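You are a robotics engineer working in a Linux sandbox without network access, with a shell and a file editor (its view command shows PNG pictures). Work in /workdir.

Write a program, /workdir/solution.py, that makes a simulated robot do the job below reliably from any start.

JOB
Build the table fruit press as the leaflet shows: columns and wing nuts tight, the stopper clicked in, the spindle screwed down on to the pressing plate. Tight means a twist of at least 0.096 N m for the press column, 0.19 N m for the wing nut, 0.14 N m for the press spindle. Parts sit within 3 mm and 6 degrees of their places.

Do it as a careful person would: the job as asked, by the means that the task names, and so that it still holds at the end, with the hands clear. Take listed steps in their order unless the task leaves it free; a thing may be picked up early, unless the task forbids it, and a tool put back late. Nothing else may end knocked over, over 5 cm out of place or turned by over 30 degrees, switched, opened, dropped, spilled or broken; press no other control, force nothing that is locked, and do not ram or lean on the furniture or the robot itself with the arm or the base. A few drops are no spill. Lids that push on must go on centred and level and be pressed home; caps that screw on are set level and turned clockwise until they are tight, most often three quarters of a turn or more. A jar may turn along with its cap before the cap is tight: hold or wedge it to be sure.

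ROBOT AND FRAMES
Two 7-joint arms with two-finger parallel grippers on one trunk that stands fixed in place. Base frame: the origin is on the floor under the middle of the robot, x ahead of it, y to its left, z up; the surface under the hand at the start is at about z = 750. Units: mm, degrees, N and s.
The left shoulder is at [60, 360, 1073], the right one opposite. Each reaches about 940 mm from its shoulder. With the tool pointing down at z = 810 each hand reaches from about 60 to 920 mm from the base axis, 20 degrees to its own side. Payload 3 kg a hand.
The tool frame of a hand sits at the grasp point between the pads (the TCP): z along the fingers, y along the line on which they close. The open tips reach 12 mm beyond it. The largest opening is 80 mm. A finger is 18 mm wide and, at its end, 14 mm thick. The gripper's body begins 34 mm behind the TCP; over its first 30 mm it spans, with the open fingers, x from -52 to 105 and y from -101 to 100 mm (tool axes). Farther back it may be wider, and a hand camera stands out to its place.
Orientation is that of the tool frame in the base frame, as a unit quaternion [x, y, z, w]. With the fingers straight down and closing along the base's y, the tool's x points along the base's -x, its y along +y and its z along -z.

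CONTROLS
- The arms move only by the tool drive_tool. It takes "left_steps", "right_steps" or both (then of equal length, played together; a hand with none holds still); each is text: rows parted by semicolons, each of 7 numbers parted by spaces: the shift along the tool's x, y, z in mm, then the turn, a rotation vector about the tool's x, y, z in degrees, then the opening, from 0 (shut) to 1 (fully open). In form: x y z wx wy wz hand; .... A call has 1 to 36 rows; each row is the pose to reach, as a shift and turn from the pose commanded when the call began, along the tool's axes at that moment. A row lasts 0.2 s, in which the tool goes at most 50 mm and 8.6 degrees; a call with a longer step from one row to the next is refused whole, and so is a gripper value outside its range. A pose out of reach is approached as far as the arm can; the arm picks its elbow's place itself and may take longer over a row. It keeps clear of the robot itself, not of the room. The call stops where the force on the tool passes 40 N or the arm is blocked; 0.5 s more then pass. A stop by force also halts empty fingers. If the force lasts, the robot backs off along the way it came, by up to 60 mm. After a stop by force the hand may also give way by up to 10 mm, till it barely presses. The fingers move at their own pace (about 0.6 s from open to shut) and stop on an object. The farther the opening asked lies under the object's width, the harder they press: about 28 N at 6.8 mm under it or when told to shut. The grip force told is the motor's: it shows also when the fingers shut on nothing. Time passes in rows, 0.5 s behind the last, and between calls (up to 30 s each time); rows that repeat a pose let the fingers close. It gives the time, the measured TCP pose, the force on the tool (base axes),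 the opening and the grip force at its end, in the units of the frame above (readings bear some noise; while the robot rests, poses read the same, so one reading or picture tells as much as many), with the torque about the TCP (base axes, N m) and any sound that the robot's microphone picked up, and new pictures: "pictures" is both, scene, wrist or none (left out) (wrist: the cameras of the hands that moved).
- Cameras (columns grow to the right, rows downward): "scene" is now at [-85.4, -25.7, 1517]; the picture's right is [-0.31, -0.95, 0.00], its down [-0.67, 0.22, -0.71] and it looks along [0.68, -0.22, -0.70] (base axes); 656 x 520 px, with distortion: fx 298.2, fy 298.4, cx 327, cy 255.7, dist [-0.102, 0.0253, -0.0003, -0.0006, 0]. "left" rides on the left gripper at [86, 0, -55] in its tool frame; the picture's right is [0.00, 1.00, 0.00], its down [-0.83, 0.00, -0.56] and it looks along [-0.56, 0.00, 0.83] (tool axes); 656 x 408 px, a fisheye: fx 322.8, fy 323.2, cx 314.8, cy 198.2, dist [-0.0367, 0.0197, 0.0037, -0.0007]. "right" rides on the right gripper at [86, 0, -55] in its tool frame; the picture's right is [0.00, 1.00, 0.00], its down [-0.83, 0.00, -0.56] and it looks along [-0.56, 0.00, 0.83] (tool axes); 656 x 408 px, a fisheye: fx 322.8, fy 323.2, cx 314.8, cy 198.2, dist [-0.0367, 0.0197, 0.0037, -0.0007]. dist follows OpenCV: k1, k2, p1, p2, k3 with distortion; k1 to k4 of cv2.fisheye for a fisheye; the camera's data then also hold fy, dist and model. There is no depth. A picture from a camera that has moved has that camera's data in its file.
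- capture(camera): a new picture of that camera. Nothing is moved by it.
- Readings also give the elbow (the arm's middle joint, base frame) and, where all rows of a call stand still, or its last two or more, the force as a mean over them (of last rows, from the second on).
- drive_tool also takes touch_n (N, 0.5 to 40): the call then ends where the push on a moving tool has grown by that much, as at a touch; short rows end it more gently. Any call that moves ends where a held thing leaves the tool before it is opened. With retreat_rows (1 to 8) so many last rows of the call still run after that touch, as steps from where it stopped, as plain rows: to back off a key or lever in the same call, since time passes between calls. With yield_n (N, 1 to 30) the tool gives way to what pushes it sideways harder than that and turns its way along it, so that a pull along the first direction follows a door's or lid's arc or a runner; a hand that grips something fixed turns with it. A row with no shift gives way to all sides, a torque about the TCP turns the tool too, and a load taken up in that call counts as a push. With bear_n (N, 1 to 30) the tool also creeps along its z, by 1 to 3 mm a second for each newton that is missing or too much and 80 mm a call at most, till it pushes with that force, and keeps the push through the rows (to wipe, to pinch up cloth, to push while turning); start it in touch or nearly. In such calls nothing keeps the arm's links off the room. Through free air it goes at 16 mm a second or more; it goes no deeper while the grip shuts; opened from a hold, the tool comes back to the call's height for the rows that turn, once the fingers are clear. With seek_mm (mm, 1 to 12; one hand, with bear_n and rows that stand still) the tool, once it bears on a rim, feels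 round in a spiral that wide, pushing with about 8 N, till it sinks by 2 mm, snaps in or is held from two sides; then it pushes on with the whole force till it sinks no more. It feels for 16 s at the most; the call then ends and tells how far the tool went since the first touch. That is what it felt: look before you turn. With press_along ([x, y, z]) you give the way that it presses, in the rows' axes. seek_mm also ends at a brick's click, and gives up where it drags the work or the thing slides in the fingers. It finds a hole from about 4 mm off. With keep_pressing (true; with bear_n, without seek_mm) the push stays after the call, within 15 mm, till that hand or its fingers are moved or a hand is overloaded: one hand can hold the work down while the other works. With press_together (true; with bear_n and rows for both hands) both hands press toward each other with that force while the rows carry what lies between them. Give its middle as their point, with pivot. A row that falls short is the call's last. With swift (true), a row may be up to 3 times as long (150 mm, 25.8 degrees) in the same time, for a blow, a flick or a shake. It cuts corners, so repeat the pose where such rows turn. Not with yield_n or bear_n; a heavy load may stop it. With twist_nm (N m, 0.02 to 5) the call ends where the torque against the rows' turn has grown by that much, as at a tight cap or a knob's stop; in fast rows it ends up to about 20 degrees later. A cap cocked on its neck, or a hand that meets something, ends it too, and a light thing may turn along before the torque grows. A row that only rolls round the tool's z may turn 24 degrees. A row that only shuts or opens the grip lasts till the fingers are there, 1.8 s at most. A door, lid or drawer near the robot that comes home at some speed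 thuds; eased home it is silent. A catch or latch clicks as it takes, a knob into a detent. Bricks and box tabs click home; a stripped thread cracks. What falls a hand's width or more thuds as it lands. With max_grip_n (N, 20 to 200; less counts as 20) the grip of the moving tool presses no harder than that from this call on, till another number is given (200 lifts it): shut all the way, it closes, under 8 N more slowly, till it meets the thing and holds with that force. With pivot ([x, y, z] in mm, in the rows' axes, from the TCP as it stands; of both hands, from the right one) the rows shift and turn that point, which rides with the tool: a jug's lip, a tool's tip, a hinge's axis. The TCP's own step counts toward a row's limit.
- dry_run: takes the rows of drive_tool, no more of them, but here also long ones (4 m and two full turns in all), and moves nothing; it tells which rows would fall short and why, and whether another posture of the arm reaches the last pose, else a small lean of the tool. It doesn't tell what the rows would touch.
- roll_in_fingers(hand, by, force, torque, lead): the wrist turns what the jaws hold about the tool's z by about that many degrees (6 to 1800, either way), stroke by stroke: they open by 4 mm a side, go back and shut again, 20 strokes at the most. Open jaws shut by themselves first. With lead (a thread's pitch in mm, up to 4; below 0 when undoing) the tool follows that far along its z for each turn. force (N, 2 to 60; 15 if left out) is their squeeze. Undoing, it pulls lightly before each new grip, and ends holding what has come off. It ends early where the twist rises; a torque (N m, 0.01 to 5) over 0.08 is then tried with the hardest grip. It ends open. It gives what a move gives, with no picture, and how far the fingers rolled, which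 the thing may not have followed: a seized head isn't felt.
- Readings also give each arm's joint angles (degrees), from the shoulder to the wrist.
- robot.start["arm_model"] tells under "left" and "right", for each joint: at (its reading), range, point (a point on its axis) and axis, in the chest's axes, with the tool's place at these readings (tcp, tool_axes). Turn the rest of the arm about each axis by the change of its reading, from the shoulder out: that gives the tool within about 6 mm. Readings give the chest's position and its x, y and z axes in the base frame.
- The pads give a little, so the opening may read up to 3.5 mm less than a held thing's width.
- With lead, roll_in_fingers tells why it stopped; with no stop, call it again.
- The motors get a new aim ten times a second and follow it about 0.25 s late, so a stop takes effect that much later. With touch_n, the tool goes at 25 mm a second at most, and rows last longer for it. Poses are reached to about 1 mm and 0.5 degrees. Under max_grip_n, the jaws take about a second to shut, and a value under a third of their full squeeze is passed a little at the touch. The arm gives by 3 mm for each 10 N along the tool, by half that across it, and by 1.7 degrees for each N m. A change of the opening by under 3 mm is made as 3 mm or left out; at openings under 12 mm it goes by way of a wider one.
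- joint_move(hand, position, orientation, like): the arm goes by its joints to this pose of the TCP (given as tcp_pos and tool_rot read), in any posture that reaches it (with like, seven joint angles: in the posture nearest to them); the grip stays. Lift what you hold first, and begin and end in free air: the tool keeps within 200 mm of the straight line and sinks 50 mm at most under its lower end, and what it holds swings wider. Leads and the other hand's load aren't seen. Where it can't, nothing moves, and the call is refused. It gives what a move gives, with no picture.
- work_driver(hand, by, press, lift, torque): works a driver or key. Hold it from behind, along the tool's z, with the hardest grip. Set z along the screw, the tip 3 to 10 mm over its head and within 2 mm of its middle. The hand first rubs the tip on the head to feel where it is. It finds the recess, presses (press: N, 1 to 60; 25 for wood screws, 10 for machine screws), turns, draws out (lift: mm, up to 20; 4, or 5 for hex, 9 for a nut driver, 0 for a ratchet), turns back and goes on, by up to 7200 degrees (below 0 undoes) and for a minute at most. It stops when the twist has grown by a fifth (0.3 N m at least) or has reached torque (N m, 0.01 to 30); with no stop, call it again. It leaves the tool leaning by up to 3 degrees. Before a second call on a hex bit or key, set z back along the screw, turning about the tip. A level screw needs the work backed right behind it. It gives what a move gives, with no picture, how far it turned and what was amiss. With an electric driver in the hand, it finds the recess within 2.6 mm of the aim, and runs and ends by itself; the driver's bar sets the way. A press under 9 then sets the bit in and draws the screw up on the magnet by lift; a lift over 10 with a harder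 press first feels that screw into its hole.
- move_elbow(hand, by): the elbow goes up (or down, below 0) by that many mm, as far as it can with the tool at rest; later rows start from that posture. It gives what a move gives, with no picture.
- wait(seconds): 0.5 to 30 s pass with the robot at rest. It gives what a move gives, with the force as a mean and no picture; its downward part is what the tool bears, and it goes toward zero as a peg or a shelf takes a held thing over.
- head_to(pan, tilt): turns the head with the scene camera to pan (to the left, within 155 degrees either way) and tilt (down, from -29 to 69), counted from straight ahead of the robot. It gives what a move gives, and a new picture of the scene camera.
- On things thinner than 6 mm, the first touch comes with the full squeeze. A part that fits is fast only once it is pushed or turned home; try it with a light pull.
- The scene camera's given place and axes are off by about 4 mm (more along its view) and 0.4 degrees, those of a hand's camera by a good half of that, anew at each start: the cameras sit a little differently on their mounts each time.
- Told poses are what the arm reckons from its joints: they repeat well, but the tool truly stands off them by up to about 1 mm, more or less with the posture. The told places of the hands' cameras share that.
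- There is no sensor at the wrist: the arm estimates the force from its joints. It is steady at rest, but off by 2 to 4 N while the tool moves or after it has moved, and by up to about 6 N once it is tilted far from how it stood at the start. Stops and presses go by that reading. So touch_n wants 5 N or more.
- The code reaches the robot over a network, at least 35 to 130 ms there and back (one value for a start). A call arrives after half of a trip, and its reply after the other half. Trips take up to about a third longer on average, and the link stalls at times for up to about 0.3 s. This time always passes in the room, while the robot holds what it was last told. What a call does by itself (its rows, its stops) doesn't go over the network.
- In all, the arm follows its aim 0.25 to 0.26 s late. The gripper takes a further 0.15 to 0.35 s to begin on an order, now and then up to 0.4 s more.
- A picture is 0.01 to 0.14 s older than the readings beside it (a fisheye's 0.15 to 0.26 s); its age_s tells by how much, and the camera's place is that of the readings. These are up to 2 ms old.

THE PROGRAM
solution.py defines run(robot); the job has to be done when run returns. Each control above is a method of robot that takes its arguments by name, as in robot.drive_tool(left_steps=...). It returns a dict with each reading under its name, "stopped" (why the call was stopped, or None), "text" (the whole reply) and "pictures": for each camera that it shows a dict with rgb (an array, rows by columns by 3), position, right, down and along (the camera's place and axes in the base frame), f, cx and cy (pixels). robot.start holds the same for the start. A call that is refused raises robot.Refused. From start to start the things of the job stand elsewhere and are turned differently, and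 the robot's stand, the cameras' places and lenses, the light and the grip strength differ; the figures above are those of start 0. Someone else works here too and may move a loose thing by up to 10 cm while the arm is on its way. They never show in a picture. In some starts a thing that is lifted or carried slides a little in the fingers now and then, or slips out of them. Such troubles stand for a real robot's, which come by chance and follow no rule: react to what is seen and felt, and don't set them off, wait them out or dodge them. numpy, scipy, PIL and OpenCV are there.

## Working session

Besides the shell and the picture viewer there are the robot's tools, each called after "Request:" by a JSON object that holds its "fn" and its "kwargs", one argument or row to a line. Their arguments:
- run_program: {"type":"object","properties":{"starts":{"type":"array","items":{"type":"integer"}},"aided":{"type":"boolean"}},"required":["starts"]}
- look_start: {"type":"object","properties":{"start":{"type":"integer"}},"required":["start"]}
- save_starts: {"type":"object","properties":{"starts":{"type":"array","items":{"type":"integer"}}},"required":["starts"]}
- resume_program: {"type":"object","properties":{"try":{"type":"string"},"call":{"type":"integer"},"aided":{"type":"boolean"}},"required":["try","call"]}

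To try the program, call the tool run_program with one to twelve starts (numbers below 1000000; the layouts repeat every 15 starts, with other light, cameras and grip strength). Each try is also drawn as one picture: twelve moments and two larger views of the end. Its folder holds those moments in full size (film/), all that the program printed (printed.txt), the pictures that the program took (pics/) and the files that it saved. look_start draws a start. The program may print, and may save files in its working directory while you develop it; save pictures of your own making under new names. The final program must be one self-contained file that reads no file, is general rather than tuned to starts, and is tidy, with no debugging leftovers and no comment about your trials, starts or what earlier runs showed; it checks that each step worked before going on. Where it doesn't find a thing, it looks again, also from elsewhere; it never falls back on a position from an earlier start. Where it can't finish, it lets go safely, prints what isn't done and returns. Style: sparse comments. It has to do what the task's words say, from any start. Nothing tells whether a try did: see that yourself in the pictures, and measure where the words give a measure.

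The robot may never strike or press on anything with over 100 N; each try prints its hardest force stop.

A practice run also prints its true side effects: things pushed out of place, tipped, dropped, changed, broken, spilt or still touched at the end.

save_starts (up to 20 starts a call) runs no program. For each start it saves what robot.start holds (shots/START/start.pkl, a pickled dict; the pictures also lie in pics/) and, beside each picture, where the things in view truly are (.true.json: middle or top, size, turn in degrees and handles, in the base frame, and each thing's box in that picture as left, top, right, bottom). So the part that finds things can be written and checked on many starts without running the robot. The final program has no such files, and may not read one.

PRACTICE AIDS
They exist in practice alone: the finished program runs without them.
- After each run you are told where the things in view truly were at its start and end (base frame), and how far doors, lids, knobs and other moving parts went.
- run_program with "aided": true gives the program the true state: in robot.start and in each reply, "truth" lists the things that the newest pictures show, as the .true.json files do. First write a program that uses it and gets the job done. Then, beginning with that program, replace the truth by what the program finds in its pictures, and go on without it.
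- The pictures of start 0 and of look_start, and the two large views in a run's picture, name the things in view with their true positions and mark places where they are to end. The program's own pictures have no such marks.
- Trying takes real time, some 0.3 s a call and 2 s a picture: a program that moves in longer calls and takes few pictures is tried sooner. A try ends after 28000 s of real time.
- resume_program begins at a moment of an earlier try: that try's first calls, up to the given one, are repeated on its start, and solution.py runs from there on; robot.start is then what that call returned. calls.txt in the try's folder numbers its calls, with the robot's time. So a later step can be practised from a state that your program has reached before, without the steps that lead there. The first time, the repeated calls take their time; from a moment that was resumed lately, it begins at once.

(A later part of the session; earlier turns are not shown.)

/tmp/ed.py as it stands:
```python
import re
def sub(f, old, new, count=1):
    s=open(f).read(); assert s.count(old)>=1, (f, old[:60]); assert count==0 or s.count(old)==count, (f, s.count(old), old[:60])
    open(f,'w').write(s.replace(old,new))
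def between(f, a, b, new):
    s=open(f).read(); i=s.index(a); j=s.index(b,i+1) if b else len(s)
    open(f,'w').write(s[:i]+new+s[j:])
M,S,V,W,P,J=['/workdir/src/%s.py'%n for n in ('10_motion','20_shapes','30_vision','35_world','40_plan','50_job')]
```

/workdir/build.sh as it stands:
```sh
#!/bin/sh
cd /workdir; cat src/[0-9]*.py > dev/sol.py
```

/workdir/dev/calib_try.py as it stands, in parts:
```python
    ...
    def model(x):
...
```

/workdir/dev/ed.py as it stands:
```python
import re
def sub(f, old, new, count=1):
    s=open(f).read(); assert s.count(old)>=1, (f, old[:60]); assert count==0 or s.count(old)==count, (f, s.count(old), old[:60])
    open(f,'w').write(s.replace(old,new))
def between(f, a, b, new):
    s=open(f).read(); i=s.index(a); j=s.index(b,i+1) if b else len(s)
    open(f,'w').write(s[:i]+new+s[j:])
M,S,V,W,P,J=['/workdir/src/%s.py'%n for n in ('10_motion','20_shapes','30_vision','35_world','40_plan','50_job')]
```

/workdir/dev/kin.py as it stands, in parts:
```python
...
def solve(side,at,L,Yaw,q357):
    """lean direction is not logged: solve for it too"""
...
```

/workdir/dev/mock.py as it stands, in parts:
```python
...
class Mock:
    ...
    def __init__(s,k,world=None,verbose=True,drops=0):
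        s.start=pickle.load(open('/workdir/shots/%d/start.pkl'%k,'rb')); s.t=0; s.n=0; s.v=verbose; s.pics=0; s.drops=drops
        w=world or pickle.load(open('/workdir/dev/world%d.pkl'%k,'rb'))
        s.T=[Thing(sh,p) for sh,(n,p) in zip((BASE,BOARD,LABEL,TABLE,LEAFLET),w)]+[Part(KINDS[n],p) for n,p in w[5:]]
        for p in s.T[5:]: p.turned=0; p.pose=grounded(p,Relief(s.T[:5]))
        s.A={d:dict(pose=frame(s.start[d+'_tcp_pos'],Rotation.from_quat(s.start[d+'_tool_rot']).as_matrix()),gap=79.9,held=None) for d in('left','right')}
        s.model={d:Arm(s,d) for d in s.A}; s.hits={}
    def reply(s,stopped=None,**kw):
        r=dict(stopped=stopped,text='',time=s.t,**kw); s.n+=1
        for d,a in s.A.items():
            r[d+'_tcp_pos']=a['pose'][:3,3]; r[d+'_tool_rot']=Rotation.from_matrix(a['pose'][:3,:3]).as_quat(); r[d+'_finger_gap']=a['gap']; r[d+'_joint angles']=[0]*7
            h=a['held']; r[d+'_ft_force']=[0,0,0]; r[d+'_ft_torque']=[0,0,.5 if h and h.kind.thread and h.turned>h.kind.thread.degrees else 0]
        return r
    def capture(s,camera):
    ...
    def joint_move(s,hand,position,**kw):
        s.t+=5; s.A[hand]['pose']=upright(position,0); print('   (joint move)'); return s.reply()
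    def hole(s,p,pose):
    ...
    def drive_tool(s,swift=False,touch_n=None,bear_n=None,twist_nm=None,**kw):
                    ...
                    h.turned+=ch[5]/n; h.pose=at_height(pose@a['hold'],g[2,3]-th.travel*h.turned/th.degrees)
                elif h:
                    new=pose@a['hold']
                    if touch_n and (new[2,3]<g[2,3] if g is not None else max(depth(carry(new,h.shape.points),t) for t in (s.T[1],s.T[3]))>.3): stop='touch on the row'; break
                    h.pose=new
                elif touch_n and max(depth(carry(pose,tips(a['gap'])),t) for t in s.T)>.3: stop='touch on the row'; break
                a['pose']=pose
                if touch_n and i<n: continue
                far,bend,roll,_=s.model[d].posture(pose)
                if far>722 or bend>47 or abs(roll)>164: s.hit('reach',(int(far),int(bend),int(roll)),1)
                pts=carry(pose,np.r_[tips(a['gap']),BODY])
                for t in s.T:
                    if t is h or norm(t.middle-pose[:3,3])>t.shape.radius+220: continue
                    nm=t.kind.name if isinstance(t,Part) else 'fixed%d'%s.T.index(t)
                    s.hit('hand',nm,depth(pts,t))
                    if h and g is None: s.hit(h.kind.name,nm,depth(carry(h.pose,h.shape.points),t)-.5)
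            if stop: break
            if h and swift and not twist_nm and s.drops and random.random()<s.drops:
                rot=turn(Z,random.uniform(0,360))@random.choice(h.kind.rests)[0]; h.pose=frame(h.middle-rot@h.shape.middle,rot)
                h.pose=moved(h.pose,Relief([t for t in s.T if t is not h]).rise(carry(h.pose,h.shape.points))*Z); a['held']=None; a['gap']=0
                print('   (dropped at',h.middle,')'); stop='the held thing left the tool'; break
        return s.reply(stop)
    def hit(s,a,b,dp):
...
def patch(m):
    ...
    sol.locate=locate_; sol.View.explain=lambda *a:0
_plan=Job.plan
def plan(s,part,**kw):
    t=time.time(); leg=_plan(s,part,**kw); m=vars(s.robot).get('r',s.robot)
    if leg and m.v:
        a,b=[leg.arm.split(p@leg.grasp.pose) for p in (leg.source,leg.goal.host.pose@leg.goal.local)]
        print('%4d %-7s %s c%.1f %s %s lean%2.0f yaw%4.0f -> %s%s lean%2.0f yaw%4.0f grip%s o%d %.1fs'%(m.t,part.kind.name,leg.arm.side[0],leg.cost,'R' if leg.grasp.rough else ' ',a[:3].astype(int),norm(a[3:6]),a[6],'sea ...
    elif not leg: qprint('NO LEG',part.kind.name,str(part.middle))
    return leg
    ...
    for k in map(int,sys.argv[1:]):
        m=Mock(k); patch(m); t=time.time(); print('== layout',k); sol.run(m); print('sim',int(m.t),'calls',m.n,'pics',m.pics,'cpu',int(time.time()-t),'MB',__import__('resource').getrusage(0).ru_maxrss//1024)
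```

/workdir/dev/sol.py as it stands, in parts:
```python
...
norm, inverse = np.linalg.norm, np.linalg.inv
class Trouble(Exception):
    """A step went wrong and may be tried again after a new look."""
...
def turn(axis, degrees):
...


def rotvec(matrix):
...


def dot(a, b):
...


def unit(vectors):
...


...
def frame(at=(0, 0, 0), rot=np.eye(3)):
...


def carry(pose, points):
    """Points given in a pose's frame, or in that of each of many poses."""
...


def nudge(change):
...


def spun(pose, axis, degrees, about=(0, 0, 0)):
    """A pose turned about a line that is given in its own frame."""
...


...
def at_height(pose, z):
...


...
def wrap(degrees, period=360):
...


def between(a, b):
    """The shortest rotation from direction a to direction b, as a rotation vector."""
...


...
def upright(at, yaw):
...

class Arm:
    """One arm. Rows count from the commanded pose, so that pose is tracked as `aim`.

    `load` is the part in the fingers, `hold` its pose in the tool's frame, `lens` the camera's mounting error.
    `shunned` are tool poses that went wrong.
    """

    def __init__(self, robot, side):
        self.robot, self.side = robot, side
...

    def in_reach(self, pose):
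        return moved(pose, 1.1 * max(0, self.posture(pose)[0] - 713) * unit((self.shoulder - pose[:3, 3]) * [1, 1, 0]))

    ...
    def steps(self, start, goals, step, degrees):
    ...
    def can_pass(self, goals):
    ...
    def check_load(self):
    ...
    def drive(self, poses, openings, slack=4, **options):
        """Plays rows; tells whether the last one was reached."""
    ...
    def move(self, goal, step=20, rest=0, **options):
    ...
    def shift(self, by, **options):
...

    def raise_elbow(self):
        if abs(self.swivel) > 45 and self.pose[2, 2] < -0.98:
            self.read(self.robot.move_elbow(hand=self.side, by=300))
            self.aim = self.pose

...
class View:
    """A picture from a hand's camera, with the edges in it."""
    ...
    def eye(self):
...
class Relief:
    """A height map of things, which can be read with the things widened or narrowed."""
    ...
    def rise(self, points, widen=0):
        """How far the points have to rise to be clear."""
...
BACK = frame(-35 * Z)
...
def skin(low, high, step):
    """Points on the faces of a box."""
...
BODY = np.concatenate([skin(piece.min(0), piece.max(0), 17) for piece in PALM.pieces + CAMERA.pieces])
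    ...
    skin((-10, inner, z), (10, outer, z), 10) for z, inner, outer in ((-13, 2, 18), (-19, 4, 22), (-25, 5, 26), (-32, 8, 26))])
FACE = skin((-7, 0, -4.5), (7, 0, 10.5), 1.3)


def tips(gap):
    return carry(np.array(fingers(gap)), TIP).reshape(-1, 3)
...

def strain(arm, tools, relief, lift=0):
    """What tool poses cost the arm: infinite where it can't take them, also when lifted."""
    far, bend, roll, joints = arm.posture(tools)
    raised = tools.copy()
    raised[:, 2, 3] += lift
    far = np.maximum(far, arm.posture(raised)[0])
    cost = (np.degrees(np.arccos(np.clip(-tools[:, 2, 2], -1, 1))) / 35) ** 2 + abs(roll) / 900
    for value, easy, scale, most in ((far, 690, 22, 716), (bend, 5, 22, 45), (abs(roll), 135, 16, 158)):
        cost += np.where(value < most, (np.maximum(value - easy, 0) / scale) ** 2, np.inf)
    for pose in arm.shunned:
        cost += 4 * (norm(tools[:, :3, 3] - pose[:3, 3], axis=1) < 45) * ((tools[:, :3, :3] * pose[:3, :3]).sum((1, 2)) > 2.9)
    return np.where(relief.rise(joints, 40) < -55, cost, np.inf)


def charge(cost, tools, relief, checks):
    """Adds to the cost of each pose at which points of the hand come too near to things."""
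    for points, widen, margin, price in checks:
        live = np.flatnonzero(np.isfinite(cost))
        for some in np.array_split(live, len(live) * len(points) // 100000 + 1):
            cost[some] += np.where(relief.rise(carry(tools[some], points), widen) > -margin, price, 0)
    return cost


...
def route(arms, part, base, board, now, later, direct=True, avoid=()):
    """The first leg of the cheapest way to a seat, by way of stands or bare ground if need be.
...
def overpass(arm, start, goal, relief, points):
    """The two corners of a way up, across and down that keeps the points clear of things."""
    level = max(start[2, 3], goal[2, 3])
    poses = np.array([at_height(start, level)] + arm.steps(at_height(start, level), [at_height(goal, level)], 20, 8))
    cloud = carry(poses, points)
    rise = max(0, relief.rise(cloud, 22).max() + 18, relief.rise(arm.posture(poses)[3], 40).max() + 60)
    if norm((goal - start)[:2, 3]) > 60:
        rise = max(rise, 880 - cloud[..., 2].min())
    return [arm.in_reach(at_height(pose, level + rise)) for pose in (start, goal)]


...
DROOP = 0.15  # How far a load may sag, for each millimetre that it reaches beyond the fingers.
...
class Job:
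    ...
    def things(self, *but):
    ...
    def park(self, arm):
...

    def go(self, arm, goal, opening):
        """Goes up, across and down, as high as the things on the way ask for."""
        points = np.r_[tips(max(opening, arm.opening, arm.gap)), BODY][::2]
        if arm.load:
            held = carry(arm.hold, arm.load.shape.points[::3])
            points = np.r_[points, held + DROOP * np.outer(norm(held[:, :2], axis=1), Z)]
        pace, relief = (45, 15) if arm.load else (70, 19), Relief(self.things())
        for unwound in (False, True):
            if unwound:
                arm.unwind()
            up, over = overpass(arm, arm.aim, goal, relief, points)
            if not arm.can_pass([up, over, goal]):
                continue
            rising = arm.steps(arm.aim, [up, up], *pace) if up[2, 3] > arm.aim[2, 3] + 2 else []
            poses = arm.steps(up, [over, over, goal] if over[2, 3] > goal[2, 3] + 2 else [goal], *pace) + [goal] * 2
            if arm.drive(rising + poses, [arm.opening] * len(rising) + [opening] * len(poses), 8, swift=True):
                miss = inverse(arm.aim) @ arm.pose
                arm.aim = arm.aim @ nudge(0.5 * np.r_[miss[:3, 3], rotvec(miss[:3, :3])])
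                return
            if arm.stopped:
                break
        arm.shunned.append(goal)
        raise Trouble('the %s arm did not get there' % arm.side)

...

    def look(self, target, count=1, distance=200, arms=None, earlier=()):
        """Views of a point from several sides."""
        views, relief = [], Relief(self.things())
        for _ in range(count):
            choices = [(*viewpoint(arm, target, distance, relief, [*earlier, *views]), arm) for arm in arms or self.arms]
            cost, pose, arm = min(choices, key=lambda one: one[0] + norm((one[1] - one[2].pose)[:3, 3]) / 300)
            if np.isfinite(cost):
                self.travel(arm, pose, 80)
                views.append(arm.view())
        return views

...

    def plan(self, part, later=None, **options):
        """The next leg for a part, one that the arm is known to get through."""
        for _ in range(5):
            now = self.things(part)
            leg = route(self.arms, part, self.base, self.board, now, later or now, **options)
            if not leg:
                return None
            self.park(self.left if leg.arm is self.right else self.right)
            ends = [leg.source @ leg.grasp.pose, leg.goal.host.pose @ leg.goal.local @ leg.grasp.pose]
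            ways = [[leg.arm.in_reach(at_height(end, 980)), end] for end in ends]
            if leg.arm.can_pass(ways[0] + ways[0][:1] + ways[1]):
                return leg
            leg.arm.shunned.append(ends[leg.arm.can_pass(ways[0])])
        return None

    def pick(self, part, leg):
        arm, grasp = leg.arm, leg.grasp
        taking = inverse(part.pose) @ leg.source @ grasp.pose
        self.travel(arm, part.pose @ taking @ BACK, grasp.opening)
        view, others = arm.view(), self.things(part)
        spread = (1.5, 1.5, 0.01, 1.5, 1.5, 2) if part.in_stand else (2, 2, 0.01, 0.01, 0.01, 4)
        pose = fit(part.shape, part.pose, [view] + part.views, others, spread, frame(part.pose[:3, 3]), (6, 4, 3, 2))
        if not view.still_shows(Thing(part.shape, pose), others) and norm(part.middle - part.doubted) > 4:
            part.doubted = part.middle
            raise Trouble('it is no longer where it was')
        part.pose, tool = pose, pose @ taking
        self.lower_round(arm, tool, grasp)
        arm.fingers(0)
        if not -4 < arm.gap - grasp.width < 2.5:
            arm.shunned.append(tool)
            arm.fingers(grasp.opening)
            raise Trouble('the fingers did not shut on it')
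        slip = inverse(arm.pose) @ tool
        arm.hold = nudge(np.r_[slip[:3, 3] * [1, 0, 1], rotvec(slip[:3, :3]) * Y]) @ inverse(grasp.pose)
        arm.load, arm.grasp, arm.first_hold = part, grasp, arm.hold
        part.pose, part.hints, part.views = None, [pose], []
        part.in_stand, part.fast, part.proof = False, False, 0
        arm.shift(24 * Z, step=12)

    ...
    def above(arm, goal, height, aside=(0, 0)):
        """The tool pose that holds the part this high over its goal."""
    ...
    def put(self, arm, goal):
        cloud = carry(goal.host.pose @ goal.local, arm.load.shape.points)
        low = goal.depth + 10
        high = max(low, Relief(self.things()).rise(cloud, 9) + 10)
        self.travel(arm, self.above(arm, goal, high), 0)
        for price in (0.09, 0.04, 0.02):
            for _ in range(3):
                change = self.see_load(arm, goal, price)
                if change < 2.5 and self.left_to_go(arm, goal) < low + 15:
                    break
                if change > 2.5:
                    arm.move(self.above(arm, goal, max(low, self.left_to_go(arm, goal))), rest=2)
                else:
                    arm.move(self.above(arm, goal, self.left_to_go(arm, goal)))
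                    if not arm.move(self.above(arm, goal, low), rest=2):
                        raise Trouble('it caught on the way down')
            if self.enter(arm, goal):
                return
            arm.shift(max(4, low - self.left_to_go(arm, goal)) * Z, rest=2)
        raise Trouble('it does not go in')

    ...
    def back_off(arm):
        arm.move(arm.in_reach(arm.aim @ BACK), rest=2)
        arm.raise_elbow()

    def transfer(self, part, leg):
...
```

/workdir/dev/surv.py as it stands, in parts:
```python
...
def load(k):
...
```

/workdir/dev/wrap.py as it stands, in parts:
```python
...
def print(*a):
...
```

```bash
cd /workdir/dev && cat > e1.py <<'EOF'
from ed import *
between(M,'class Arm:','    def in_reach',
'''READY = np.array([0.0, 20, 0, 90, 0, 70, 0])
GIRTH = np.array([30, 30, 46, 52, 57, 36, 36, 57, 57])


def links(tool, wrist, forearm, left):
    """The middles of balls, with the radii GIRTH, that stand for the arm from the flange to the forearm."""
    y, z, at = np.moveaxis(tool[..., :3, 1:], -1, 0)
    return np.stack([at - 130 * z + 60 * y, at - 130 * z - 60 * y, at - 207 * z, wrist, wrist + 82 * left,
                     *[wrist - back * forearm + aside * left for back, aside in ((85, 80), (155, 80), (215, 0), (300, 0))]], -2)


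class Arm:
    """One arm. Rows count from the commanded pose, so that pose is tracked as `aim`.

    `load` is the part in the fingers, `hold` its pose in the tool's frame, `lens` the camera's mounting error.
    `shunned` are tool poses that went wrong.
    """

    def __init__(self, robot, side):
        self.robot, self.side = robot, side
        self.model = {key: np.array(value) for key, value in robot.start['arm_model'][side].items()}
        self.chest = frame(robot.start['chest position'], np.transpose(robot.start['chest axes']))
        self.shoulder, self.mirror = carry(self.chest, self.model['point'][0]), np.sign(self.model['axis'][0, 2])
        self.mid_roll = -self.mirror * self.model['range'][6].mean()
        self.home = upright((380, np.copysign(540, self.shoulder[1]), 1100), 0)
        self.load = self.hold = self.first_hold = self.grasp = None
        self.lens, self.clicked, self.shunned = np.eye(4), False, []
        self.read(robot.start)
        self.aim, self.opening = self.pose, self.gap

    def read(self, reply):
        side = self.side
        self.pose = frame(reply[side + '_tcp_pos'], Rotation.from_quat(reply[side + '_tool_rot']).as_matrix())
        self.gap, self.time = reply[side + '_finger_gap'], reply['time']
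        self.joints, self.twist = np.array(reply[side + '_joint angles']), reply[side + '_ft_torque'][2]
        self.stopped = reply['stopped'] or ''
        self.clicked |= any(sound in str(reply.get('heard')) for sound in ('snap', 'click'))

    def view(self):
        return View(self.robot.capture(camera=self.side)['pictures'][self.side], self.lens, self.gap)

    def chain(self, joints):
        """The tool's pose at these joint angles, and for each joint a point on its axis and that axis."""
        pose, points, axes = self.chest, [], []
        for change, point, axis in zip(joints - self.model['at'], self.model['point'], self.model['axis']):
            points.append(carry(pose, point))
            axes.append(pose[:3, :3] @ axis)
            pose = spun(pose, axis, change, point)
        return pose @ frame(self.model['tcp'], self.model['tool_axes'].T), np.array(points), np.array(axes)

    def follow(self, joints, poses):
        """How the arm takes a way, with the least motion of its joints: their angles and the links at each pose."""
        tool, points, axes = self.chain(joints)
        for pose in poses:
            slopes = np.c_[np.radians(np.cross(axes, tool[:3, 3] - points)), axes]
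            lack = np.r_[(pose - tool)[:3, 3], rotvec(pose[:3, :3] @ tool[:3, :3].T)]
            joints = joints + slopes @ np.linalg.solve(slopes.T @ slopes + 0.005 * np.eye(6), lack)
            tool, points, axes = self.chain(joints)
            yield joints, links(tool, points[4], self.mirror * axes[4], axes[5])

    def posture(self, poses):
        """With the elbow up: the wrist's distance, its outward bend, its roll from the middle, and the links."""
        x, y, z, at = np.moveaxis(poses[..., :3, :], -1, 0)
        hub = at - 207 * z - self.shoulder
        wrist = hub - 88 * unit(hub - dot(hub, z)[..., None] * z)
        far, out = norm(wrist, axis=-1), unit(wrist * [1, 1, 0])

        def sloping(angle):
            return out * np.cos(angle)[..., None] + Z * np.sin(angle)[..., None]

        slope = np.arctan2(wrist[..., 2], dot(wrist, out))
        slope -= np.arccos(np.clip((far ** 2 + 393 ** 2 - 327 ** 2) / (786 * far), -1, 1))
        bend = np.degrees(np.arcsin(np.clip(dot(z, sloping(slope + np.radians(78))), -1, 1)))
        forearm = sloping(np.maximum(slope - np.radians(12), np.arctan2(z[..., 2], dot(z, out)) + np.radians(15)))
        roll = wrap(np.degrees(np.arctan2(-dot(forearm, y), -dot(forearm, x))) - self.mid_roll)
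        left = unit(np.cross(forearm, z))
        wrist = self.shoulder + hub - 88 * np.cross(z, left)
        return far, bend, roll, links(poses, wrist, sloping(slope - np.radians(12)), left)

''')
between(M,'    def raise_elbow',None,
'''    def elbow_is_up(self):
        return abs(self.chain(self.joints)[2][3, 2]) < 0.5 + norm(self.pose[:2, 2])

    def unwind(self):
        """Goes by the joints into a plain posture high over the table: the way out of a wound-up arm."""
        self.move(self.in_reach(at_height(self.aim, max(self.aim[2, 3], 1080))), step=40)
        self.read(self.robot.joint_move(hand=self.side, position=self.chain(READY)[0][:3, 3].tolist(),
                                        orientation=[0, 1, 0, 0], like=READY.tolist()))
        self.aim = self.pose
        self.check_load()
''')
sub(P,'''FACE = skin((-7, 0, -4.5), (7, 0, 10.5), 1.3)
''','''FACE = skin((-7, 0, -4.5), (7, 0, 10.5), 1.3)
BOWL = np.array([turn(Z, a) @ turn(Y, lean) @ -Z for lean, step in ((0, 360), (30, 60), (58, 36), (85, 30))
                 for a in range(0, 360, step)])
''')
between(P,'def strain(','def charge(',
'''def crowding(balls, relief, widen):
    """How far an arm's links have to rise to be clear."""
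    return relief.rise(balls[..., None, :] + GIRTH[:, None, None] * BOWL, widen).max(-1)


def strain(arm, tools, relief, lift=0):
    """What tool poses cost the arm: infinite where it can't take them, also when lifted or drawn back."""
    far, bend, roll, balls = arm.posture(tools)
    raised = tools.copy()
    raised[:, 2, 3] += lift
    far = np.maximum(far, arm.posture(raised)[0])
    cost = (np.degrees(np.arccos(np.clip(-tools[:, 2, 2], -1, 1))) / 35) ** 2 + abs(roll) / 900
    for value, easy, scale, most in ((far, 690, 22, 716), (bend, 5, 18, 34), (abs(roll), 135, 16, 158)):
        cost += np.where(value < most, (np.maximum(value - easy, 0) / scale) ** 2, np.inf)
    for pose in arm.shunned:
        cost += 4 * (norm(tools[:, :3, 3] - pose[:3, 3], axis=1) < 45) * ((tools[:, :3, :3] * pose[:3, :3]).sum((1, 2)) > 2.9)
    for back, widen, margin, price in ((0, 12, 10, np.inf), (35, 12, 10, np.inf), (10, 35, 25, 1.5)):
        live = np.flatnonzero(np.isfinite(cost))
        drawn = balls[live] - back * tools[live, None, :3, 2]
        near = relief.rise(drawn, 92) > -82
        cost[live[near]] += np.where(crowding(drawn[near], relief, widen) > -margin, price, 0)
    return cost


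def passes(arm, joints, goals, relief):
    """How many of the goals an arm gets to from these joint angles, within their ranges and clear of things."""
    start, (low, high) = arm.chain(joints)[0], arm.model['range'].T
    for count, goal in enumerate(goals):
        for joints, balls in arm.follow(joints, arm.steps(start, [goal], 25, 6) + [goal]):
            if min(*joints - low, *high - joints) < 1 or crowding(balls, relief, 12) > -5:
                return count
        start = goal
    return len(goals)


''')
sub(P,'''relief.rise(arm.posture(poses)[3], 40).max() + 60)''','''crowding(arm.posture(poses)[3], relief, 35).max() + 25)''')
between(J,'    def go(self','    def look(self',
'''    def go(self, arm, goal, opening, then=()):
        """Goes up, across and down, as high as the things on the way ask for, in a posture that also suits what follows."""
        points = np.r_[tips(max(opening, arm.opening, arm.gap)), BODY][::2]
        if arm.load:
            held = carry(arm.hold, arm.load.shape.points[::3])
            points = np.r_[points, held + DROOP * np.outer(norm(held[:, :2], axis=1), Z)]
        pace, relief = (45, 15) if arm.load else (70, 19), Relief(self.things())
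        for unwound in (False, True):
            if unwound or not arm.load and not arm.elbow_is_up():
                arm.unwind()
            up, over = overpass(arm, arm.aim, goal, relief, points)
            way = [up, over, goal, *then]
            if passes(arm, arm.joints, way, relief) < len(way) or not arm.can_pass(way):
                continue
            rising = arm.steps(arm.aim, [up, up], *pace) if up[2, 3] > arm.aim[2, 3] + 2 else []
            poses = arm.steps(up, [over, over, goal] if over[2, 3] > goal[2, 3] + 2 else [goal], *pace) + [goal] * 2
            if arm.drive(rising + poses, [arm.opening] * len(rising) + [opening] * len(poses), 8, swift=True):
                miss = inverse(arm.aim) @ arm.pose
                arm.aim = arm.aim @ nudge(0.5 * np.r_[miss[:3, 3], rotvec(miss[:3, :3])])
                return
            if arm.stopped:
                arm.shift(25 * Z)
                break
        arm.shunned.append(goal)
        raise Trouble('the %s arm did not get there' % arm.side)

    def travel(self, arm, goal, opening, then=()):
        self.park(self.left if arm is self.right else self.right)
        self.go(arm, goal, opening, then)

''')
between(J,'    def plan(self','    def pick(self',
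'''    def plan(self, part, later=None, **options):
        """The next leg for a part, one that the arm is known to get through."""
        for _ in range(8):
            now = self.things(part)
            leg = route(self.arms, part, self.base, self.board, now, later or now, **options)
            if not leg:
                return None
            arm, relief = leg.arm, Relief(now)
            self.park(self.left if arm is self.right else self.right)
            take, leave = leg.source @ leg.grasp.pose, leg.goal.host.pose @ leg.goal.local @ leg.grasp.pose
            way = [*overpass(arm, arm.aim, take @ BACK, relief, BODY[::4]), take @ BACK, take,
                   *overpass(arm, take, leave, relief, BODY[::4]), leave, arm.in_reach(leave @ BACK)]
            count = 1 + passes(arm, READY, way[1:], relief)
            if not arm.elbow_is_up() or passes(arm, arm.joints, way, relief) < len(way):
                if count < len(way):
                    arm.shunned.append(leave if count > 4 else take)
                    continue
                arm.unwind()
            if arm.can_pass(way[1:]):
                return leg
            arm.shunned.append(leave if arm.can_pass(way[1:5]) else take)
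        return None

''')
sub(J,'self.travel(arm, part.pose @ taking @ BACK, grasp.opening)','self.travel(arm, part.pose @ taking @ BACK, grasp.opening, [part.pose @ taking])')
sub(J,'self.travel(arm, self.above(arm, goal, high), 0)','self.travel(arm, self.above(arm, goal, high), 0, [self.above(arm, goal, 0)])')
sub(J,'''        arm.move(arm.in_reach(arm.aim @ BACK), rest=2)
        arm.raise_elbow()
''','''        arm.move(arm.in_reach(arm.aim @ BACK), rest=2)
''')
# mock
K='/workdir/dev/mock.py'
sub(K,"gap=79.9,held=None) for d","gap=79.9,held=None,q=np.array(s.start[d+'_joint angles'])) for d")
sub(K,"r[d+'_joint angles']=[0]*7","r[d+'_joint angles']=a['q']")
sub(K,"s.A[hand]['pose']=upright(position,0); print('   (joint move)')","s.A[hand]['pose']=upright(position,0); s.A[hand]['q']=np.array(kw['like']); print('   (joint move)',hand,'LOADED' if s.A[hand]['held'] else '',[f.name for f in traceback.extract_stack() if f.filename.endswith('sol.py')][-4:-1])")
sub(K,"""                far,bend,roll,_=s.model[d].posture(pose)
                if far>722 or bend>47 or abs(roll)>164: s.hit('reach',(int(far),int(bend),int(roll)),1)
""","""                far,bend,roll,_=s.model[d].posture(pose)
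                if far>722: s.hit('reach',int(far),1)
                a['q'],balls=list(s.model[d].follow(a['q'],[pose]*2))[-1]; lo,hi=s.model[d].model['range'].T
                for k in range(7):
                    if not lo[k]<a['q'][k]<hi[k]: s.hit('joint',k+1,max(lo[k]-a['q'][k],a['q'][k]-hi[k]))
                if pose[2,2]>-.99:
                    for t in s.T:
                        if t is not h: s.hit('arm+5',t.kind.name if isinstance(t,Part) else 'fixed%d'%s.T.index(t),5+(GIRTH-norm(balls[:,None]-carry(t.pose,t.shape.points[::2]),axis=2).min(1)).max())
""")
sub(K,"    elif not leg: qprint","    if sum(len(a.shunned) for a in s.arms)>_sh[0]: _sh[0]=sum(len(a.shunned) for a in s.arms); print('   (shunned %d)'%_sh[0])\n    if not leg: qprint")
sub(K,"_plan=Job.plan","_plan=Job.plan; _sh=[0]")
sub(K,"m=Mock(k); patch(m); t=time.time()","m=Mock(k); patch(m); _sh[0]=0; t=time.time()")
EOF
python3 e1.py && sh ../build.sh && (timeout 550 python3 mock.py 5 > /tmp/m5.txt 2>&1 & timeout 550 python3 mock.py 0 14 > /tmp/m0.txt 2>&1; wait; cat /tmp/m5.txt /tmp/m0.txt | cut -c1-170)
```

```text
== layout 5
  49 stopper r c9.0   [ 736 -518  782] lean26 yaw -37 -> seat[ 648 -152  818] lean60 yaw 150 grip[-0. 12. 38.] o12 0.5s
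  81 column  r c0.2   [ 714 -348  858] lean 0 yaw  45 -> seat[729 -53 898] lean 0 yaw  75 grip[ 0.  0. 97.] o12 0.2s
 131 column  r c0.3   [ 779 -348  858] lean 0 yaw  45 -> seat[ 729 -263  898] lean 0 yaw  60 grip[ 0.  0. 97.] o12 0.2s
 184 slat    l c0.9   [706 213 846] lean15 yaw -90 -> seat[ 679 -157  866] lean15 yaw -90 grip[ 0.  1. 81.] o11 0.4s
 203 slat    l c1.0   [650 213 846] lean15 yaw -90 -> seat[ 688 -187  866] lean15 yaw -54 grip[ 0.  1. 81.] o11 0.2s
 222 slat    l c1.2   [706 167 849] lean15 yaw -90 -> seat[ 713 -111  869] lean15 yaw  18 grip[ 0.  1. 84.] o11 0.3s
 243 slat    r c1.1   [650 166 846] lean 0 yaw  90 -> seat[ 689 -129  866] lean 0 yaw  54 grip[ 0.  0. 81.] o11 0.7s
 263 slat    r c1.1   [706 120 846] lean15 yaw  90 -> seat[ 779 -159  866] lean15 yaw  90 grip[ 0. -1. 81.] o11 0.2s
 279 slat    r c0.4   [650 120 846] lean 0 yaw  90 -> seat[ 770 -129  866] lean 0 yaw 126 grip[ 0.  0. 81.] o11 0.2s
 298 slat    r c1.6   [706  75 846] lean 7 yaw  90 -> seat[ 745 -205  866] lean 8 yaw  18 grip[ 0.  0. 81.] o11 0.2s
 315 slat    r c1.1   [650  75 846] lean 7 yaw  90 -> seat[ 745 -111  866] lean 8 yaw -18 grip[ 0.  0. 81.] o11 0.2s
 337 slat    l c2.2   [706  30 846] lean30 yaw -90 -> seat[ 712 -205  866] lean30 yaw -18 grip[ 0.  1. 81.] o11 0.4s
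 361 slat    r c1.7   [650  29 849] lean15 yaw  90 -> seat[ 770 -187  869] lean15 yaw  54 grip[ 0.  1. 84.] o11 0.6s
   (joint move) left  ['look', 'travel', 'go']
 395 hoop    l c0.4   [782 178 777] lean 7 yaw-128 -> seat[ 659 -158  870] lean 7 yaw-180 grip[-70.   0.  16.] o12 0.4s
 422 plate   r c1.7   [ 910 -510  848] lean22 yaw 170 -> seat[ 729 -157  872] lean23 yaw  75 grip[ 1.  0. 87.] o11 0.4s
 440 bar     r c12.7   [ 878 -231  789] lean11 yaw  91 -> spot[ 817 -511  779] lean 8 yaw  90 grip[  0. -72.  18.] o12 1.9s
 460 bar     r c0.2   [ 817 -438  777] lean 0 yaw  90 -> seat[ 729 -158  910] lean 0 yaw  90 grip[ 0.  0. 16.] o12 0.7s
 481 nut     r c0.2   [ 601 -481  775] lean 0 yaw -28 -> seat[ 729 -263  932] lean 0 yaw  45 grip[ 0.  0. 14.] o12 0.3s
 579 nut     r c9.8 R [ 568 -378  764] lean15 yaw  -6 -> spot[ 610 -547  781] lean51 yaw -50 grip[ 2.  7. 15.] o12 4.5s
 600 nut     r c0.7   [ 608 -544  775] lean 0 yaw  60 -> seat[729 -53 932] lean 0 yaw -75 grip[ 0.  0. 14.] o12 0.3s
 704 spindle r c18.5 R [ 892 -355  778] lean40 yaw-150 -> spot[ 711 -651  767] lean40 yaw  60 grip[ 1.  8. 42.] o12 2.1s
   (joint move) right  ['attempt', 'advance', 'plan']
 735 spindle r c8.1 R [ 710 -654  766] lean26 yaw  60 -> stand[ 714 -472  809] lean60 yaw -90 grip[ 0.  9. 46.] o12 0.6s
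 754 spindle r c0.1   [ 714 -463  838] lean 0 yaw   0 -> seat[ 729 -158  972] lean 0 yaw  60 grip[ 0.  0. 75.] o12 0.2s
The press is built.
sim 845 calls 453 pics 113 cpu 113 MB 202
== layout 0
  47 stopper r c9.5   [ 521 -371  775] lean 4 yaw 138 -> spot[ 497 -706  763] lean 4 yaw  30 grip[ 0.  5. 32.] o12 16.0s
  67 stopper r c4.4   [ 495 -707  766] lean41 yaw  30 -> seat[ 566 -208  814] lean45 yaw   0 grip[ 0.  8. 34.] o12 0.6s
 100 column  r c0.2   [ 614 -400  858] lean 0 yaw  45 -> seat[ 630 -313  898] lean 0 yaw  45 grip[ 0.  0. 97.] o12 0.1s
 149 column  r c0.2   [ 679 -400  858] lean 0 yaw  60 -> seat[ 629 -103  898] lean 0 yaw  75 grip[ 0.  0. 97.] o12 0.2s
   (joint move) right  ['attempt', 'advance', 'plan']
 206 slat    r c0.4   [607 162 846] lean 7 yaw  90 -> seat[ 579 -208  866] lean 7 yaw  90 grip[ 0.  0. 81.] o11 0.3s
 225 slat    r c0.4   [551 162 846] lean 7 yaw  90 -> seat[ 679 -207  866] lean 7 yaw  90 grip[ 0.  0. 81.] o11 0.3s
 242 slat    r c0.7   [607 115 846] lean 0 yaw  90 -> seat[ 589 -179  866] lean 0 yaw  54 grip[ 0.  0. 81.] o11 0.3s
 260 slat    r c0.7   [551 115 846] lean 0 yaw  90 -> seat[ 670 -178  866] lean 0 yaw 126 grip[ 0.  0. 81.] o11 0.3s
 279 slat    r c0.8   [607  69 846] lean 0 yaw  90 -> seat[ 589 -238  866] lean 0 yaw -54 grip[ 0.  0. 81.] o11 0.3s
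 298 slat    r c1.0   [551  70 849] lean15 yaw  90 -> seat[ 670 -237  869] lean15 yaw  54 grip[ 0.  1. 84.] o11 0.3s
 318 slat    r c1.0   [607  24 846] lean 7 yaw  90 -> seat[ 645 -255  866] lean 7 yaw  18 grip[ 0.  0. 81.] o11 0.3s
 337 slat    r c1.0   [551  24 846] lean 7 yaw  90 -> seat[ 645 -160  866] lean 7 yaw -18 grip[ 0.  0. 81.] o11 0.3s
 359 slat    l c1.4   [607 -21 846] lean 7 yaw -90 -> seat[ 613 -161  866] lean 8 yaw  18 grip[ 0.  0. 81.] o11 0.4s
 379 slat    l c1.2   [551 -23 849] lean15 yaw -90 -> seat[ 613 -255  869] lean15 yaw-198 grip[ 0. -1. 84.] o11 0.3s
 404 hoop    l c0.2   [711 171 777] lean 0 yaw -43 -> seat[ 559 -208  870] lean 0 yaw   0 grip[70.  0. 16.] o12 0.4s
 428 plate   r c0.2   [ 791 -417  848] lean 0 yaw  34 -> seat[ 629 -208  872] lean 0 yaw  60 grip[ 0.  0. 87.] o11 0.6s
 447 bar     r c3.3   [ 779 -282  787] lean 0 yaw  90 -> seat[ 630 -280  910] lean 0 yaw  90 grip[  0. -72.  16.] o12 0.7s
 468 nut     r c6.5 R [ 517 -630  774] lean 0 yaw  69 -> spot[ 507 -665  774] lean 0 yaw -30 grip[ 0. -0. 25.] o12 8.1s
 488 nut     r c0.2   [ 507 -665  762] lean 0 yaw  60 -> seat[ 629 -103  932] lean 0 yaw  60 grip[ 0.  0. 14.] o12 0.3s
 588 nut     r c0.2   [ 706 -576  774] lean 0 yaw  90 -> seat[ 630 -313  932] lean 0 yaw  60 grip[ 0.  0. 14.] o12 0.3s
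 686 spindle r c8.9 R [ 507 -566  778] lean26 yaw -42 -> stand[ 617 -523  809] lean60 yaw -68 grip[ 1.  9. 46.] o12 0.6s
 704 spindle r c0.1   [ 614 -515  838] lean 0 yaw  30 -> seat[ 629 -208  972] lean 0 yaw  60 grip[ 0.  0. 75.] o12 0.2s
The press is built.
sim 793 calls 439 pics 111 cpu 88 MB 197
== layout 14
NO LEG stopper [ 731.42 -387.94  769.87]
  47 column  r c3.3   [ 729 -350  858] lean 0 yaw  45 -> stand[ 589 -430  858] lean 0 yaw  30 grip[ 0.  0. 97.] o12 0.8s
  68 stopper r c9.6   [ 728 -376  777] lean19 yaw -76 -> spot[ 548 -621  765] lean19 yaw  30 grip[ 0.  7. 31.] o12 12.4s
  91 stopper r c4.4   [ 545 -622  766] lean41 yaw  30 -> seat[ 618 -160  813] lean45 yaw   0 grip[ 0.  8. 34.] o12 0.6s
 123 column  r c0.2   [ 664 -350  858] lean 0 yaw  45 -> seat[680 -55 898] lean 0 yaw  75 grip[ 0.  0. 97.] o12 0.2s
 173 column  r c0.4   [ 589 -430  858] lean 0 yaw  30 -> seat[ 681 -265  898] lean 0 yaw  60 grip[ 0.  0. 97.] o12 0.2s
 227 slat    l c0.5   [657 211 846] lean 0 yaw -90 -> seat[ 630 -160  866] lean 0 yaw -90 grip[ 0.  0. 81.] o11 0.4s
 246 slat    l c0.5   [601 211 846] lean 7 yaw -90 -> seat[ 640 -189  866] lean 8 yaw -54 grip[ 0.  0. 81.] o11 0.3s
 265 slat    l c0.6   [657 165 846] lean 0 yaw -90 -> seat[ 640 -130  866] lean 0 yaw  54 grip[ 0.  0. 81.] o11 0.3s
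   (joint move) left  ['plan', 'park', 'go']
 293 slat    r c0.7   [601 165 846] lean 0 yaw  90 -> seat[ 730 -160  866] lean 0 yaw  90 grip[ 0.  0. 81.] o11 0.4s
 311 slat    r c0.3   [657 119 846] lean 0 yaw  90 -> seat[ 721 -130  866] lean 0 yaw 126 grip[ 0.  0. 81.] o11 0.3s
 330 slat    r c1.0   [601 119 849] lean15 yaw  90 -> seat[ 721 -188  869] lean15 yaw  54 grip[ 0.  1. 84.] o11 0.3s
 349 slat    r c1.0   [657  73 846] lean 7 yaw  90 -> seat[ 696 -207  866] lean 8 yaw  18 grip[ 0.  0. 81.] o11 0.3s
 368 slat    r c1.1   [601  73 846] lean 7 yaw  90 -> seat[ 696 -112  866] lean 7 yaw -18 grip[ 0.  0. 81.] o11 0.2s
 391 slat    l c1.4   [657  27 849] lean15 yaw -90 -> seat[ 664 -112  869] lean15 yaw  18 grip[ 0.  1. 84.] o11 0.4s
 411 slat    l c1.2   [601  26 849] lean15 yaw -90 -> seat[ 664 -207  869] lean15 yaw-198 grip[ 0. -1. 84.] o11 0.2s
 435 hoop    l c0.5   [808 130 777] lean 0 yaw-107 -> seat[ 610 -160  870] lean 0 yaw-180 grip[-70.   0.  16.] o12 0.4s
 460 plate   r c0.2   [ 809 -531  848] lean 0 yaw  34 -> seat[ 680 -160  872] lean 0 yaw  60 grip[ 0.  0. 87.] o11 0.5s
 480 bar     r c3.3   [ 829 -232  787] lean 0 yaw  90 -> seat[ 681 -232  910] lean 0 yaw  90 grip[  0. -72.  16.] o12 0.4s
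 502 nut     r c5.4 R [ 622 -356  782] lean15 yaw  33 -> spot[ 557 -405  782] lean15 yaw   0 grip[-0.  1. 21.] o12 6.6s
 521 nut     r c0.2   [ 557 -405  775] lean 0 yaw  90 -> seat[ 681 -265  932] lean 0 yaw  60 grip[ 0.  0. 14.] o12 0.3s
 619 nut     r c4.6 R [ 655 -421  778] lean 0 yaw  84 -> spot[ 732 -440  778] lean 0 yaw   0 grip[-0. -0. 18.] o12 17.1s
 637 nut     r c0.2   [ 732 -440  775] lean 0 yaw  90 -> seat[680 -55 932] lean 0 yaw  90 grip[ 0.  0. 14.] o12 0.3s
 736 spindle r c14.1 R [ 814 -338  777] lean 6 yaw  31 -> spot[ 803 -439  777] lean 6 yaw  61 grip[-1.  7. 38.] o12 3.6s
 756 spindle r c7.7 R [ 799 -446  778] lean41 yaw-120 -> stand[ 664 -473  809] lean45 yaw  90 grip[-0.  8. 47.] o12 0.7s
 777 spindle r c0.1   [ 664 -465  838] lean 0 yaw   0 -> seat[ 680 -160  972] lean 0 yaw  60 grip[ 0.  0. 75.] o12 0.2s
sim 869 calls 477 pics 123 cpu 144 MB 197
```

```bash
cd /workdir/dev && python3 t42.py; grep -n "^ *[0-9]* *[0-9.]* \(EV.* find\|PRINT\|LEG\)" ../runs/018_start80/log.txt | sed -n '20,70p' | cut -c1-190
```

```text
109 true? [ 590.74 -378.54  770.53] 94.482302446449 [-1.    0.03  0.08] agree 0.17 rise [np.float64(-0.9239386775813045), np.float64(-0.953968308700496), np.float64(-0.953968308700496), np.float64(-0.953968308700496)]
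  polish [(np.float64(0.24), array([ 590.86, -381.73,  769.11]), array([-1.  ,  0.03,  0.04]))]
  guess 0.26 [ 591.76 -383.09  768.6 ] [-1. -0. -0.] -> 0.25
  guess 0.25 [ 591.28 -382.96  772.07] [-0.95 -0.    0.31] -> 0.25
  guess 0.24 [ 591.61 -380.45  772.07] [-0.95 -0.    0.31] -> 0.24
  guess 0.21 [ 592.11 -380.45  768.6 ] [-1. -0. -0.] -> 0.24
  guess 0.21 [ 586.27 -383.19  772.08] [-0.42  0.42  0.81] -> 0.08
  guess 0.19 [ 586.11 -380.45  775.29] [-0.31 -0.    0.95] -> 0.06
4.273641586303711
110 true? [ 589.35 -380.67  768.42] 90.58223476247608 [-1.   -0.04  0.01] agree 0.21 rise [np.float64(0.8573018938706127), np.float64(0.29836371986425547), np.float64(0.29836371986425547), np.float64(0.29836371986425547)]
  polish [(np.float64(0.18), array([ 585.64, -377.57,  764.16]), array([-0.95, -0.12, -0.27]))]
  guess 0.24 [ 579.18 -376.42  757.79] [-0.31 -0.   -0.95] -> 0.10
  guess 0.23 [ 587.2 -378.   768.6] [-1. -0. -0.] -> 0.19
  guess 0.22 [ 585.4  -382.85  772.07] [-0.95 -0.    0.31] -> 0.19
  guess 0.21 [ 586.37 -377.94  772.07] [-0.95 -0.    0.31] -> 0.11
  guess 0.20 [ 582.95 -373.15  763.63] [-0.95 -0.   -0.31] -> 0.12
  guess 0.20 [ 589.31 -380.64  768.6 ] [-1. -0. -0.] -> 0.19
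4.1392576694488525
698: 410  561.5 LEG right c11.4  [ 878.5 -233.   791.1] L11 Y91 -> spot[ 817.5 -512.9  781.2] L7 Y90 grip[  0.  -72.4  20. ] w30.0 short4
729: 430  587.3 EV97 find BAR 0.55 [ 816.5 -442.2  761.2] t0.0 y0  | est-true [-1.5 -1.2 -0.8] tilt 0
732: 431  587.3 LEG right c0.2  [ 816.5 -442.2  777.2] L0 Y90 -> seat[ 728.4 -161.1  910.5] L0 Y90 grip[ 0.  0. 16.] w30.0 short0
771: 454  615.9 EV102 find NUT 0.41 [ 601.1 -482.2  761.2] t0.0 y153  
774: 455  615.9 LEG right c0.2  [ 601.1 -482.2  774.9] L0 Y-27 -> seat[ 729.2 -266.4  932.9] L0 Y60 grip[ 0.   0.  13.7] w16.1 short0
851: 516  735.5 EV107 find NUT 0.27 [ 582.9 -381.3  758. ] t93.2 y-98  
854: 517  735.5 LEG right c10.0 R [ 567.3 -379.2  765.9] L26 Y-8 -> spot[ 613.3 -403.8  782.2] L44 Y15 grip[ 2.2  8.5 15.3] w38.4 short6
868: 526  777.1 PRINT nut: the fingers did not shut on it
883: 534  784.3 EV109 find NUT 0.16 [ 690.3 -487.5  791.6] t88.4 y180  
896: 543  806.3 EV110 find NUT 0.19 [ 585.6 -377.3  764.2] t74.3 y-21  
948: 581  858.7 EV111 find NUT 0.14 [1017.2  152.8  761.9] t124.0 y58  
949: 581  858.7 EV112 find NUT 0.00 None  
950: 581  858.7 EV113 find NUT 0.00 None  
1005: 621  918.2 EV114 find NUT 0.24 [ 984.1 -256.1  758.9] t72.8 y-150  
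1017: 629  948.0 EV115 find NUT 0.24 [ 990.4 -141.7  762.3] t95.8 y61  
1018: 629  948.0 EV116 find NUT 0.00 None  
1019: 629  948.0 PRINT nut: it is not to be found
1026: 631  962.0 EV117 find NUT 0.00 None  
1027: 631  962.0 EV118 find NUT 0.00 None  
1079: 669  994.6 EV119 find NUT 0.14 [1018.7  157.1  761.9] t124.0 y47  
1080: 669  994.6 EV120 find NUT 0.00 None  
1081: 669  994.6 EV121 find NUT 0.00 None  
1136: 709 1055.7 EV122 find NUT 0.23 [ 996.8 -241.2  761.9] t124.0 y-96  
1148: 717 1086.9 EV123 find NUT 0.25 [ 934.5 -333.4  756.7] t66.8 y-46  
1161: 726 1111.9 EV124 find NUT 0.17 [ 908.6 -331.3  780.1] t88.0 y-34  
1162: 726 1111.9 PRINT nut: it is not to be found
1177: 734 1149.4 EV125 find NUT 0.20 [ 773.1 -273.5  786.8] t68.7 y-169  
1190: 743 1178.6 EV126 find NUT 0.16 [ 758.7 -140.7  800.1] t21.3 y92  
1242: 781 1240.8 EV127 find NUT 0.18 [ 975.8 -252.2  767.8] t119.5 y119  
1254: 789 1273.4 EV128 find NUT 0.23 [1009.2 -126.8  757.4] t90.0 y-92  
1255: 789 1273.4 EV129 find NUT 0.00 None  
1307: 827 1323.2 EV130 find NUT 0.15 [ 980.5 -259.1  757.4] t90.0 y128  
1319: 835 1351.8 EV131 find NUT 0.27 [ 998.6 -239.9  764. ] t90.0 y-4  
1322: 835 1351.8 PRINT nut: no hand gets at it
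1329: 837 1384.5 EV132 find NUT 0.00 None  
1330: 837 1384.5 EV133 find NUT 0.00 None  
1382: 875 1417.5 EV134 find NUT 0.15 [1019.1  157.4  761.9] t124.0 y44  
1383: 875 1417.5 EV135 find NUT 0.00 None  
1384: 875 1417.5 EV136 find NUT 0.00 None  
1439: 915 1483.2 EV137 find NUT 0.17 [ 974.1 -253.9  768.8] t118.3 y122  
1443: 917 1514.8 PRINT time cap
```

```bash
cd /workdir/dev && grep -n "^ *[0-9]* *[0-9.]* \(EV.* find\|PRINT\|LEG\)" ../runs/018_start180/log.txt | sed -n '20,90p' | cut -c1-190
```

```text
921: 438  590.3 PRINT hoop: it left the fingers
936: 446  597.6 EV93 find HOOP 0.49 [762.6 124.7 761.6] t0.3 y138  | est-true [ 0.6 -0.3  0.1] tilt 0
939: 447  597.6 LEG left c0.2  [710.9 171.9 777.3] L0 Y-42 -> seat[ 559.8 -208.5  870.6] L0 Y0 grip[70.  0. 16.] w13.6 short0
999: 476  634.7 EV99 find PLATE 0.54 [ 791.9 -418.2  761.3] t0.0 y-14  | est-true [-0.1  1.8 -0.4] tilt 0
1002: 477  634.7 LEG right c0.2  [ 791.9 -418.2  848.3] L0 Y46 -> seat[ 630.8 -210.   872.6] L0 Y60 grip[ 0.  0. 87.] w27.8 short0
1052: 497  657.9 LEG right c3.3  [ 779.7 -282.4  787.3] L0 Y90 -> seat[ 630.2 -280.   910.6] L0 Y90 grip[  0. -72.  16.] w30.0 short0
1102: 519  684.0 EV110 find NUT 0.34 [ 517.6 -629.8  749.3] t0.0 y158  
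1105: 520  684.0 LEG right c6.6 R [ 517.6 -629.8  774.3] L0 Y68 -> spot[ 507.6 -665.3  774.3] L0 Y-30 grip[-0. -0. 25.] w38.4 short7.5
1152: 543  712.6 EV113 find NUT 0.47 [ 507.4 -662.5  749.3] t0.0 y60  
1155: 544  712.6 LEG right c0.2  [ 507.4 -662.5  763. ] L0 Y60 -> seat[ 629.3 -102.9  933. ] L0 Y0 grip[ 0.   0.  13.7] w16.1 short0
1288: 608  833.3 EV118 find NUT 0.33 [ 705.8 -576.7  761.3] t0.0 y87  
1291: 609  833.3 LEG right c0.2  [ 705.8 -576.7  775. ] L0 Y87 -> seat[ 631.3 -313.2  933. ] L0 Y45 grip[ 0.   0.  13.7] w16.1 short0
1421: 671  970.8 EV123 find SPINDLE 0.39 [ 544. -595.  767.] t86.0 y-131  
1424: 672  970.8 LEG right c8.6 R [ 510.3 -564.8  778.8] L26 Y-42 -> stand[ 618.  -507.5  809.2] L60 Y67 grip[ 1.2  8.5 45.9] w11.5 short6
1446: 683  985.7 PRINT spindle: the right arm did not get there
1451: 685  986.8 PRINT spindle, while laying it down: the right arm did not get there
1471: 696  998.0 EV125 find SPINDLE 0.25 [ 611.5 -665.3  769.2] t90.5 y168  
1484: 705 1014.6 EV126 find SPINDLE 0.42 [ 627.  -594.6  840.5] t178.7 y166  
1536: 743 1051.1 EV127 find SPINDLE 0.20 [ 644.6 -525.9  779.6] t96.3 y-16  
1548: 751 1089.2 EV128 find SPINDLE 0.24 [ 643.3 -529.2  792.4] t106.0 y-14  
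1551: 752 1089.2 LEG right c9.8 R [ 632.2 -572.7  785.7] L61 Y-104 -> stand[ 614.6 -521.3  808.3] L45 Y90 grip[ 0.  6. 45.] w11.5 short4
1564: 758 1108.6 PRINT spindle: it is no longer where it was
1579: 766 1116.5 EV130 find SPINDLE 0.27 [ 644.1 -526.3  775.8] t93.5 y-14  
1582: 767 1116.5 LEG right c7.4 R [ 632.7 -570.4  777.6] L34 Y76 -> stand[ 613.4 -510.9  808.6] L60 Y105 grip[-0.   4.6 45.4] w11.5 short2
1593: 772 1135.6 PRINT spindle: the fingers met something
1608: 780 1142.4 EV132 find SPINDLE 0.26 [ 642.6 -528.1  791.3] t105.1 y-13  
1611: 781 1142.4 LEG right c9.7 R [ 632.4 -572.   785.3] L60 Y-103 -> stand[ 614.8 -521.3  808.3] L45 Y91 grip[-0.2  6.  45.1] w11.5 short4
1627: 788 1163.7 PRINT spindle: the fingers did not shut on it
1642: 796 1171.0 EV134 find SPINDLE 0.26 [ 642.6 -526.2  779.7] t96.4 y-13  
1645: 797 1171.0 LEG right c11.3 R [ 632.7 -568.8  777.8] L1 Y77 -> spot[ 682.6 -565.3  777.8] L1 Y90 grip[-0.   3.  43.6] w11.5 short0
1661: 804 1200.9 PRINT spindle: the fingers did not shut on it
1676: 812 1208.0 EV136 find SPINDLE 0.29 [ 642.5 -527.3  786.6] t101.6 y-13  
1679: 813 1208.0 LEG right c11.5 R [ 632.7 -569.5  780.7] L4 Y-103 -> spot[ 682.6 -565.3  778.7] L1 Y-90 grip[-0.   3.  43.6] w11.5 short0
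1690: 818 1241.6 PRINT spindle: the fingers met something
1705: 826 1248.0 EV138 find SPINDLE 0.26 [ 611.3 -662.9  786.6] t103.6 y167  
1718: 835 1272.0 EV139 find SPINDLE 0.42 [ 627.2 -592.9  840.5] t178.6 y167  
1770: 873 1308.6 EV140 find SPINDLE 0.25 [ 610.7 -663.6  784.2] t101.7 y167  
1782: 881 1343.8 EV141 find SPINDLE 0.33 [ 642.1 -524.3  767.2] t86.5 y-12  
1795: 890 1368.5 EV142 find SPINDLE 0.38 [ 625.8 -593.2  840.5] t178.9 y-13  
1847: 928 1409.2 EV143 find SPINDLE 0.25 [ 642.5 -524.1  773.5] t91.8 y-13  
1859: 936 1447.5 EV144 find SPINDLE 0.25 [ 643.2 -528.   791.2] t107.8 y-13  
1862: 937 1447.5 LEG right c12.1 R [ 633.3 -570.   784.4] L25 Y-103 -> spot[ 682.5 -564.   776.4] L4 Y-90 grip[-0.1  6.8 43.2] w11.5 short4
1873: 942 1483.6 PRINT spindle: the fingers met something
1888: 950 1490.4 EV146 find SPINDLE 0.29 [ 609.8 -664.   767.9] t87.1 y167  
1892: 952 1502.6 PRINT time cap
```

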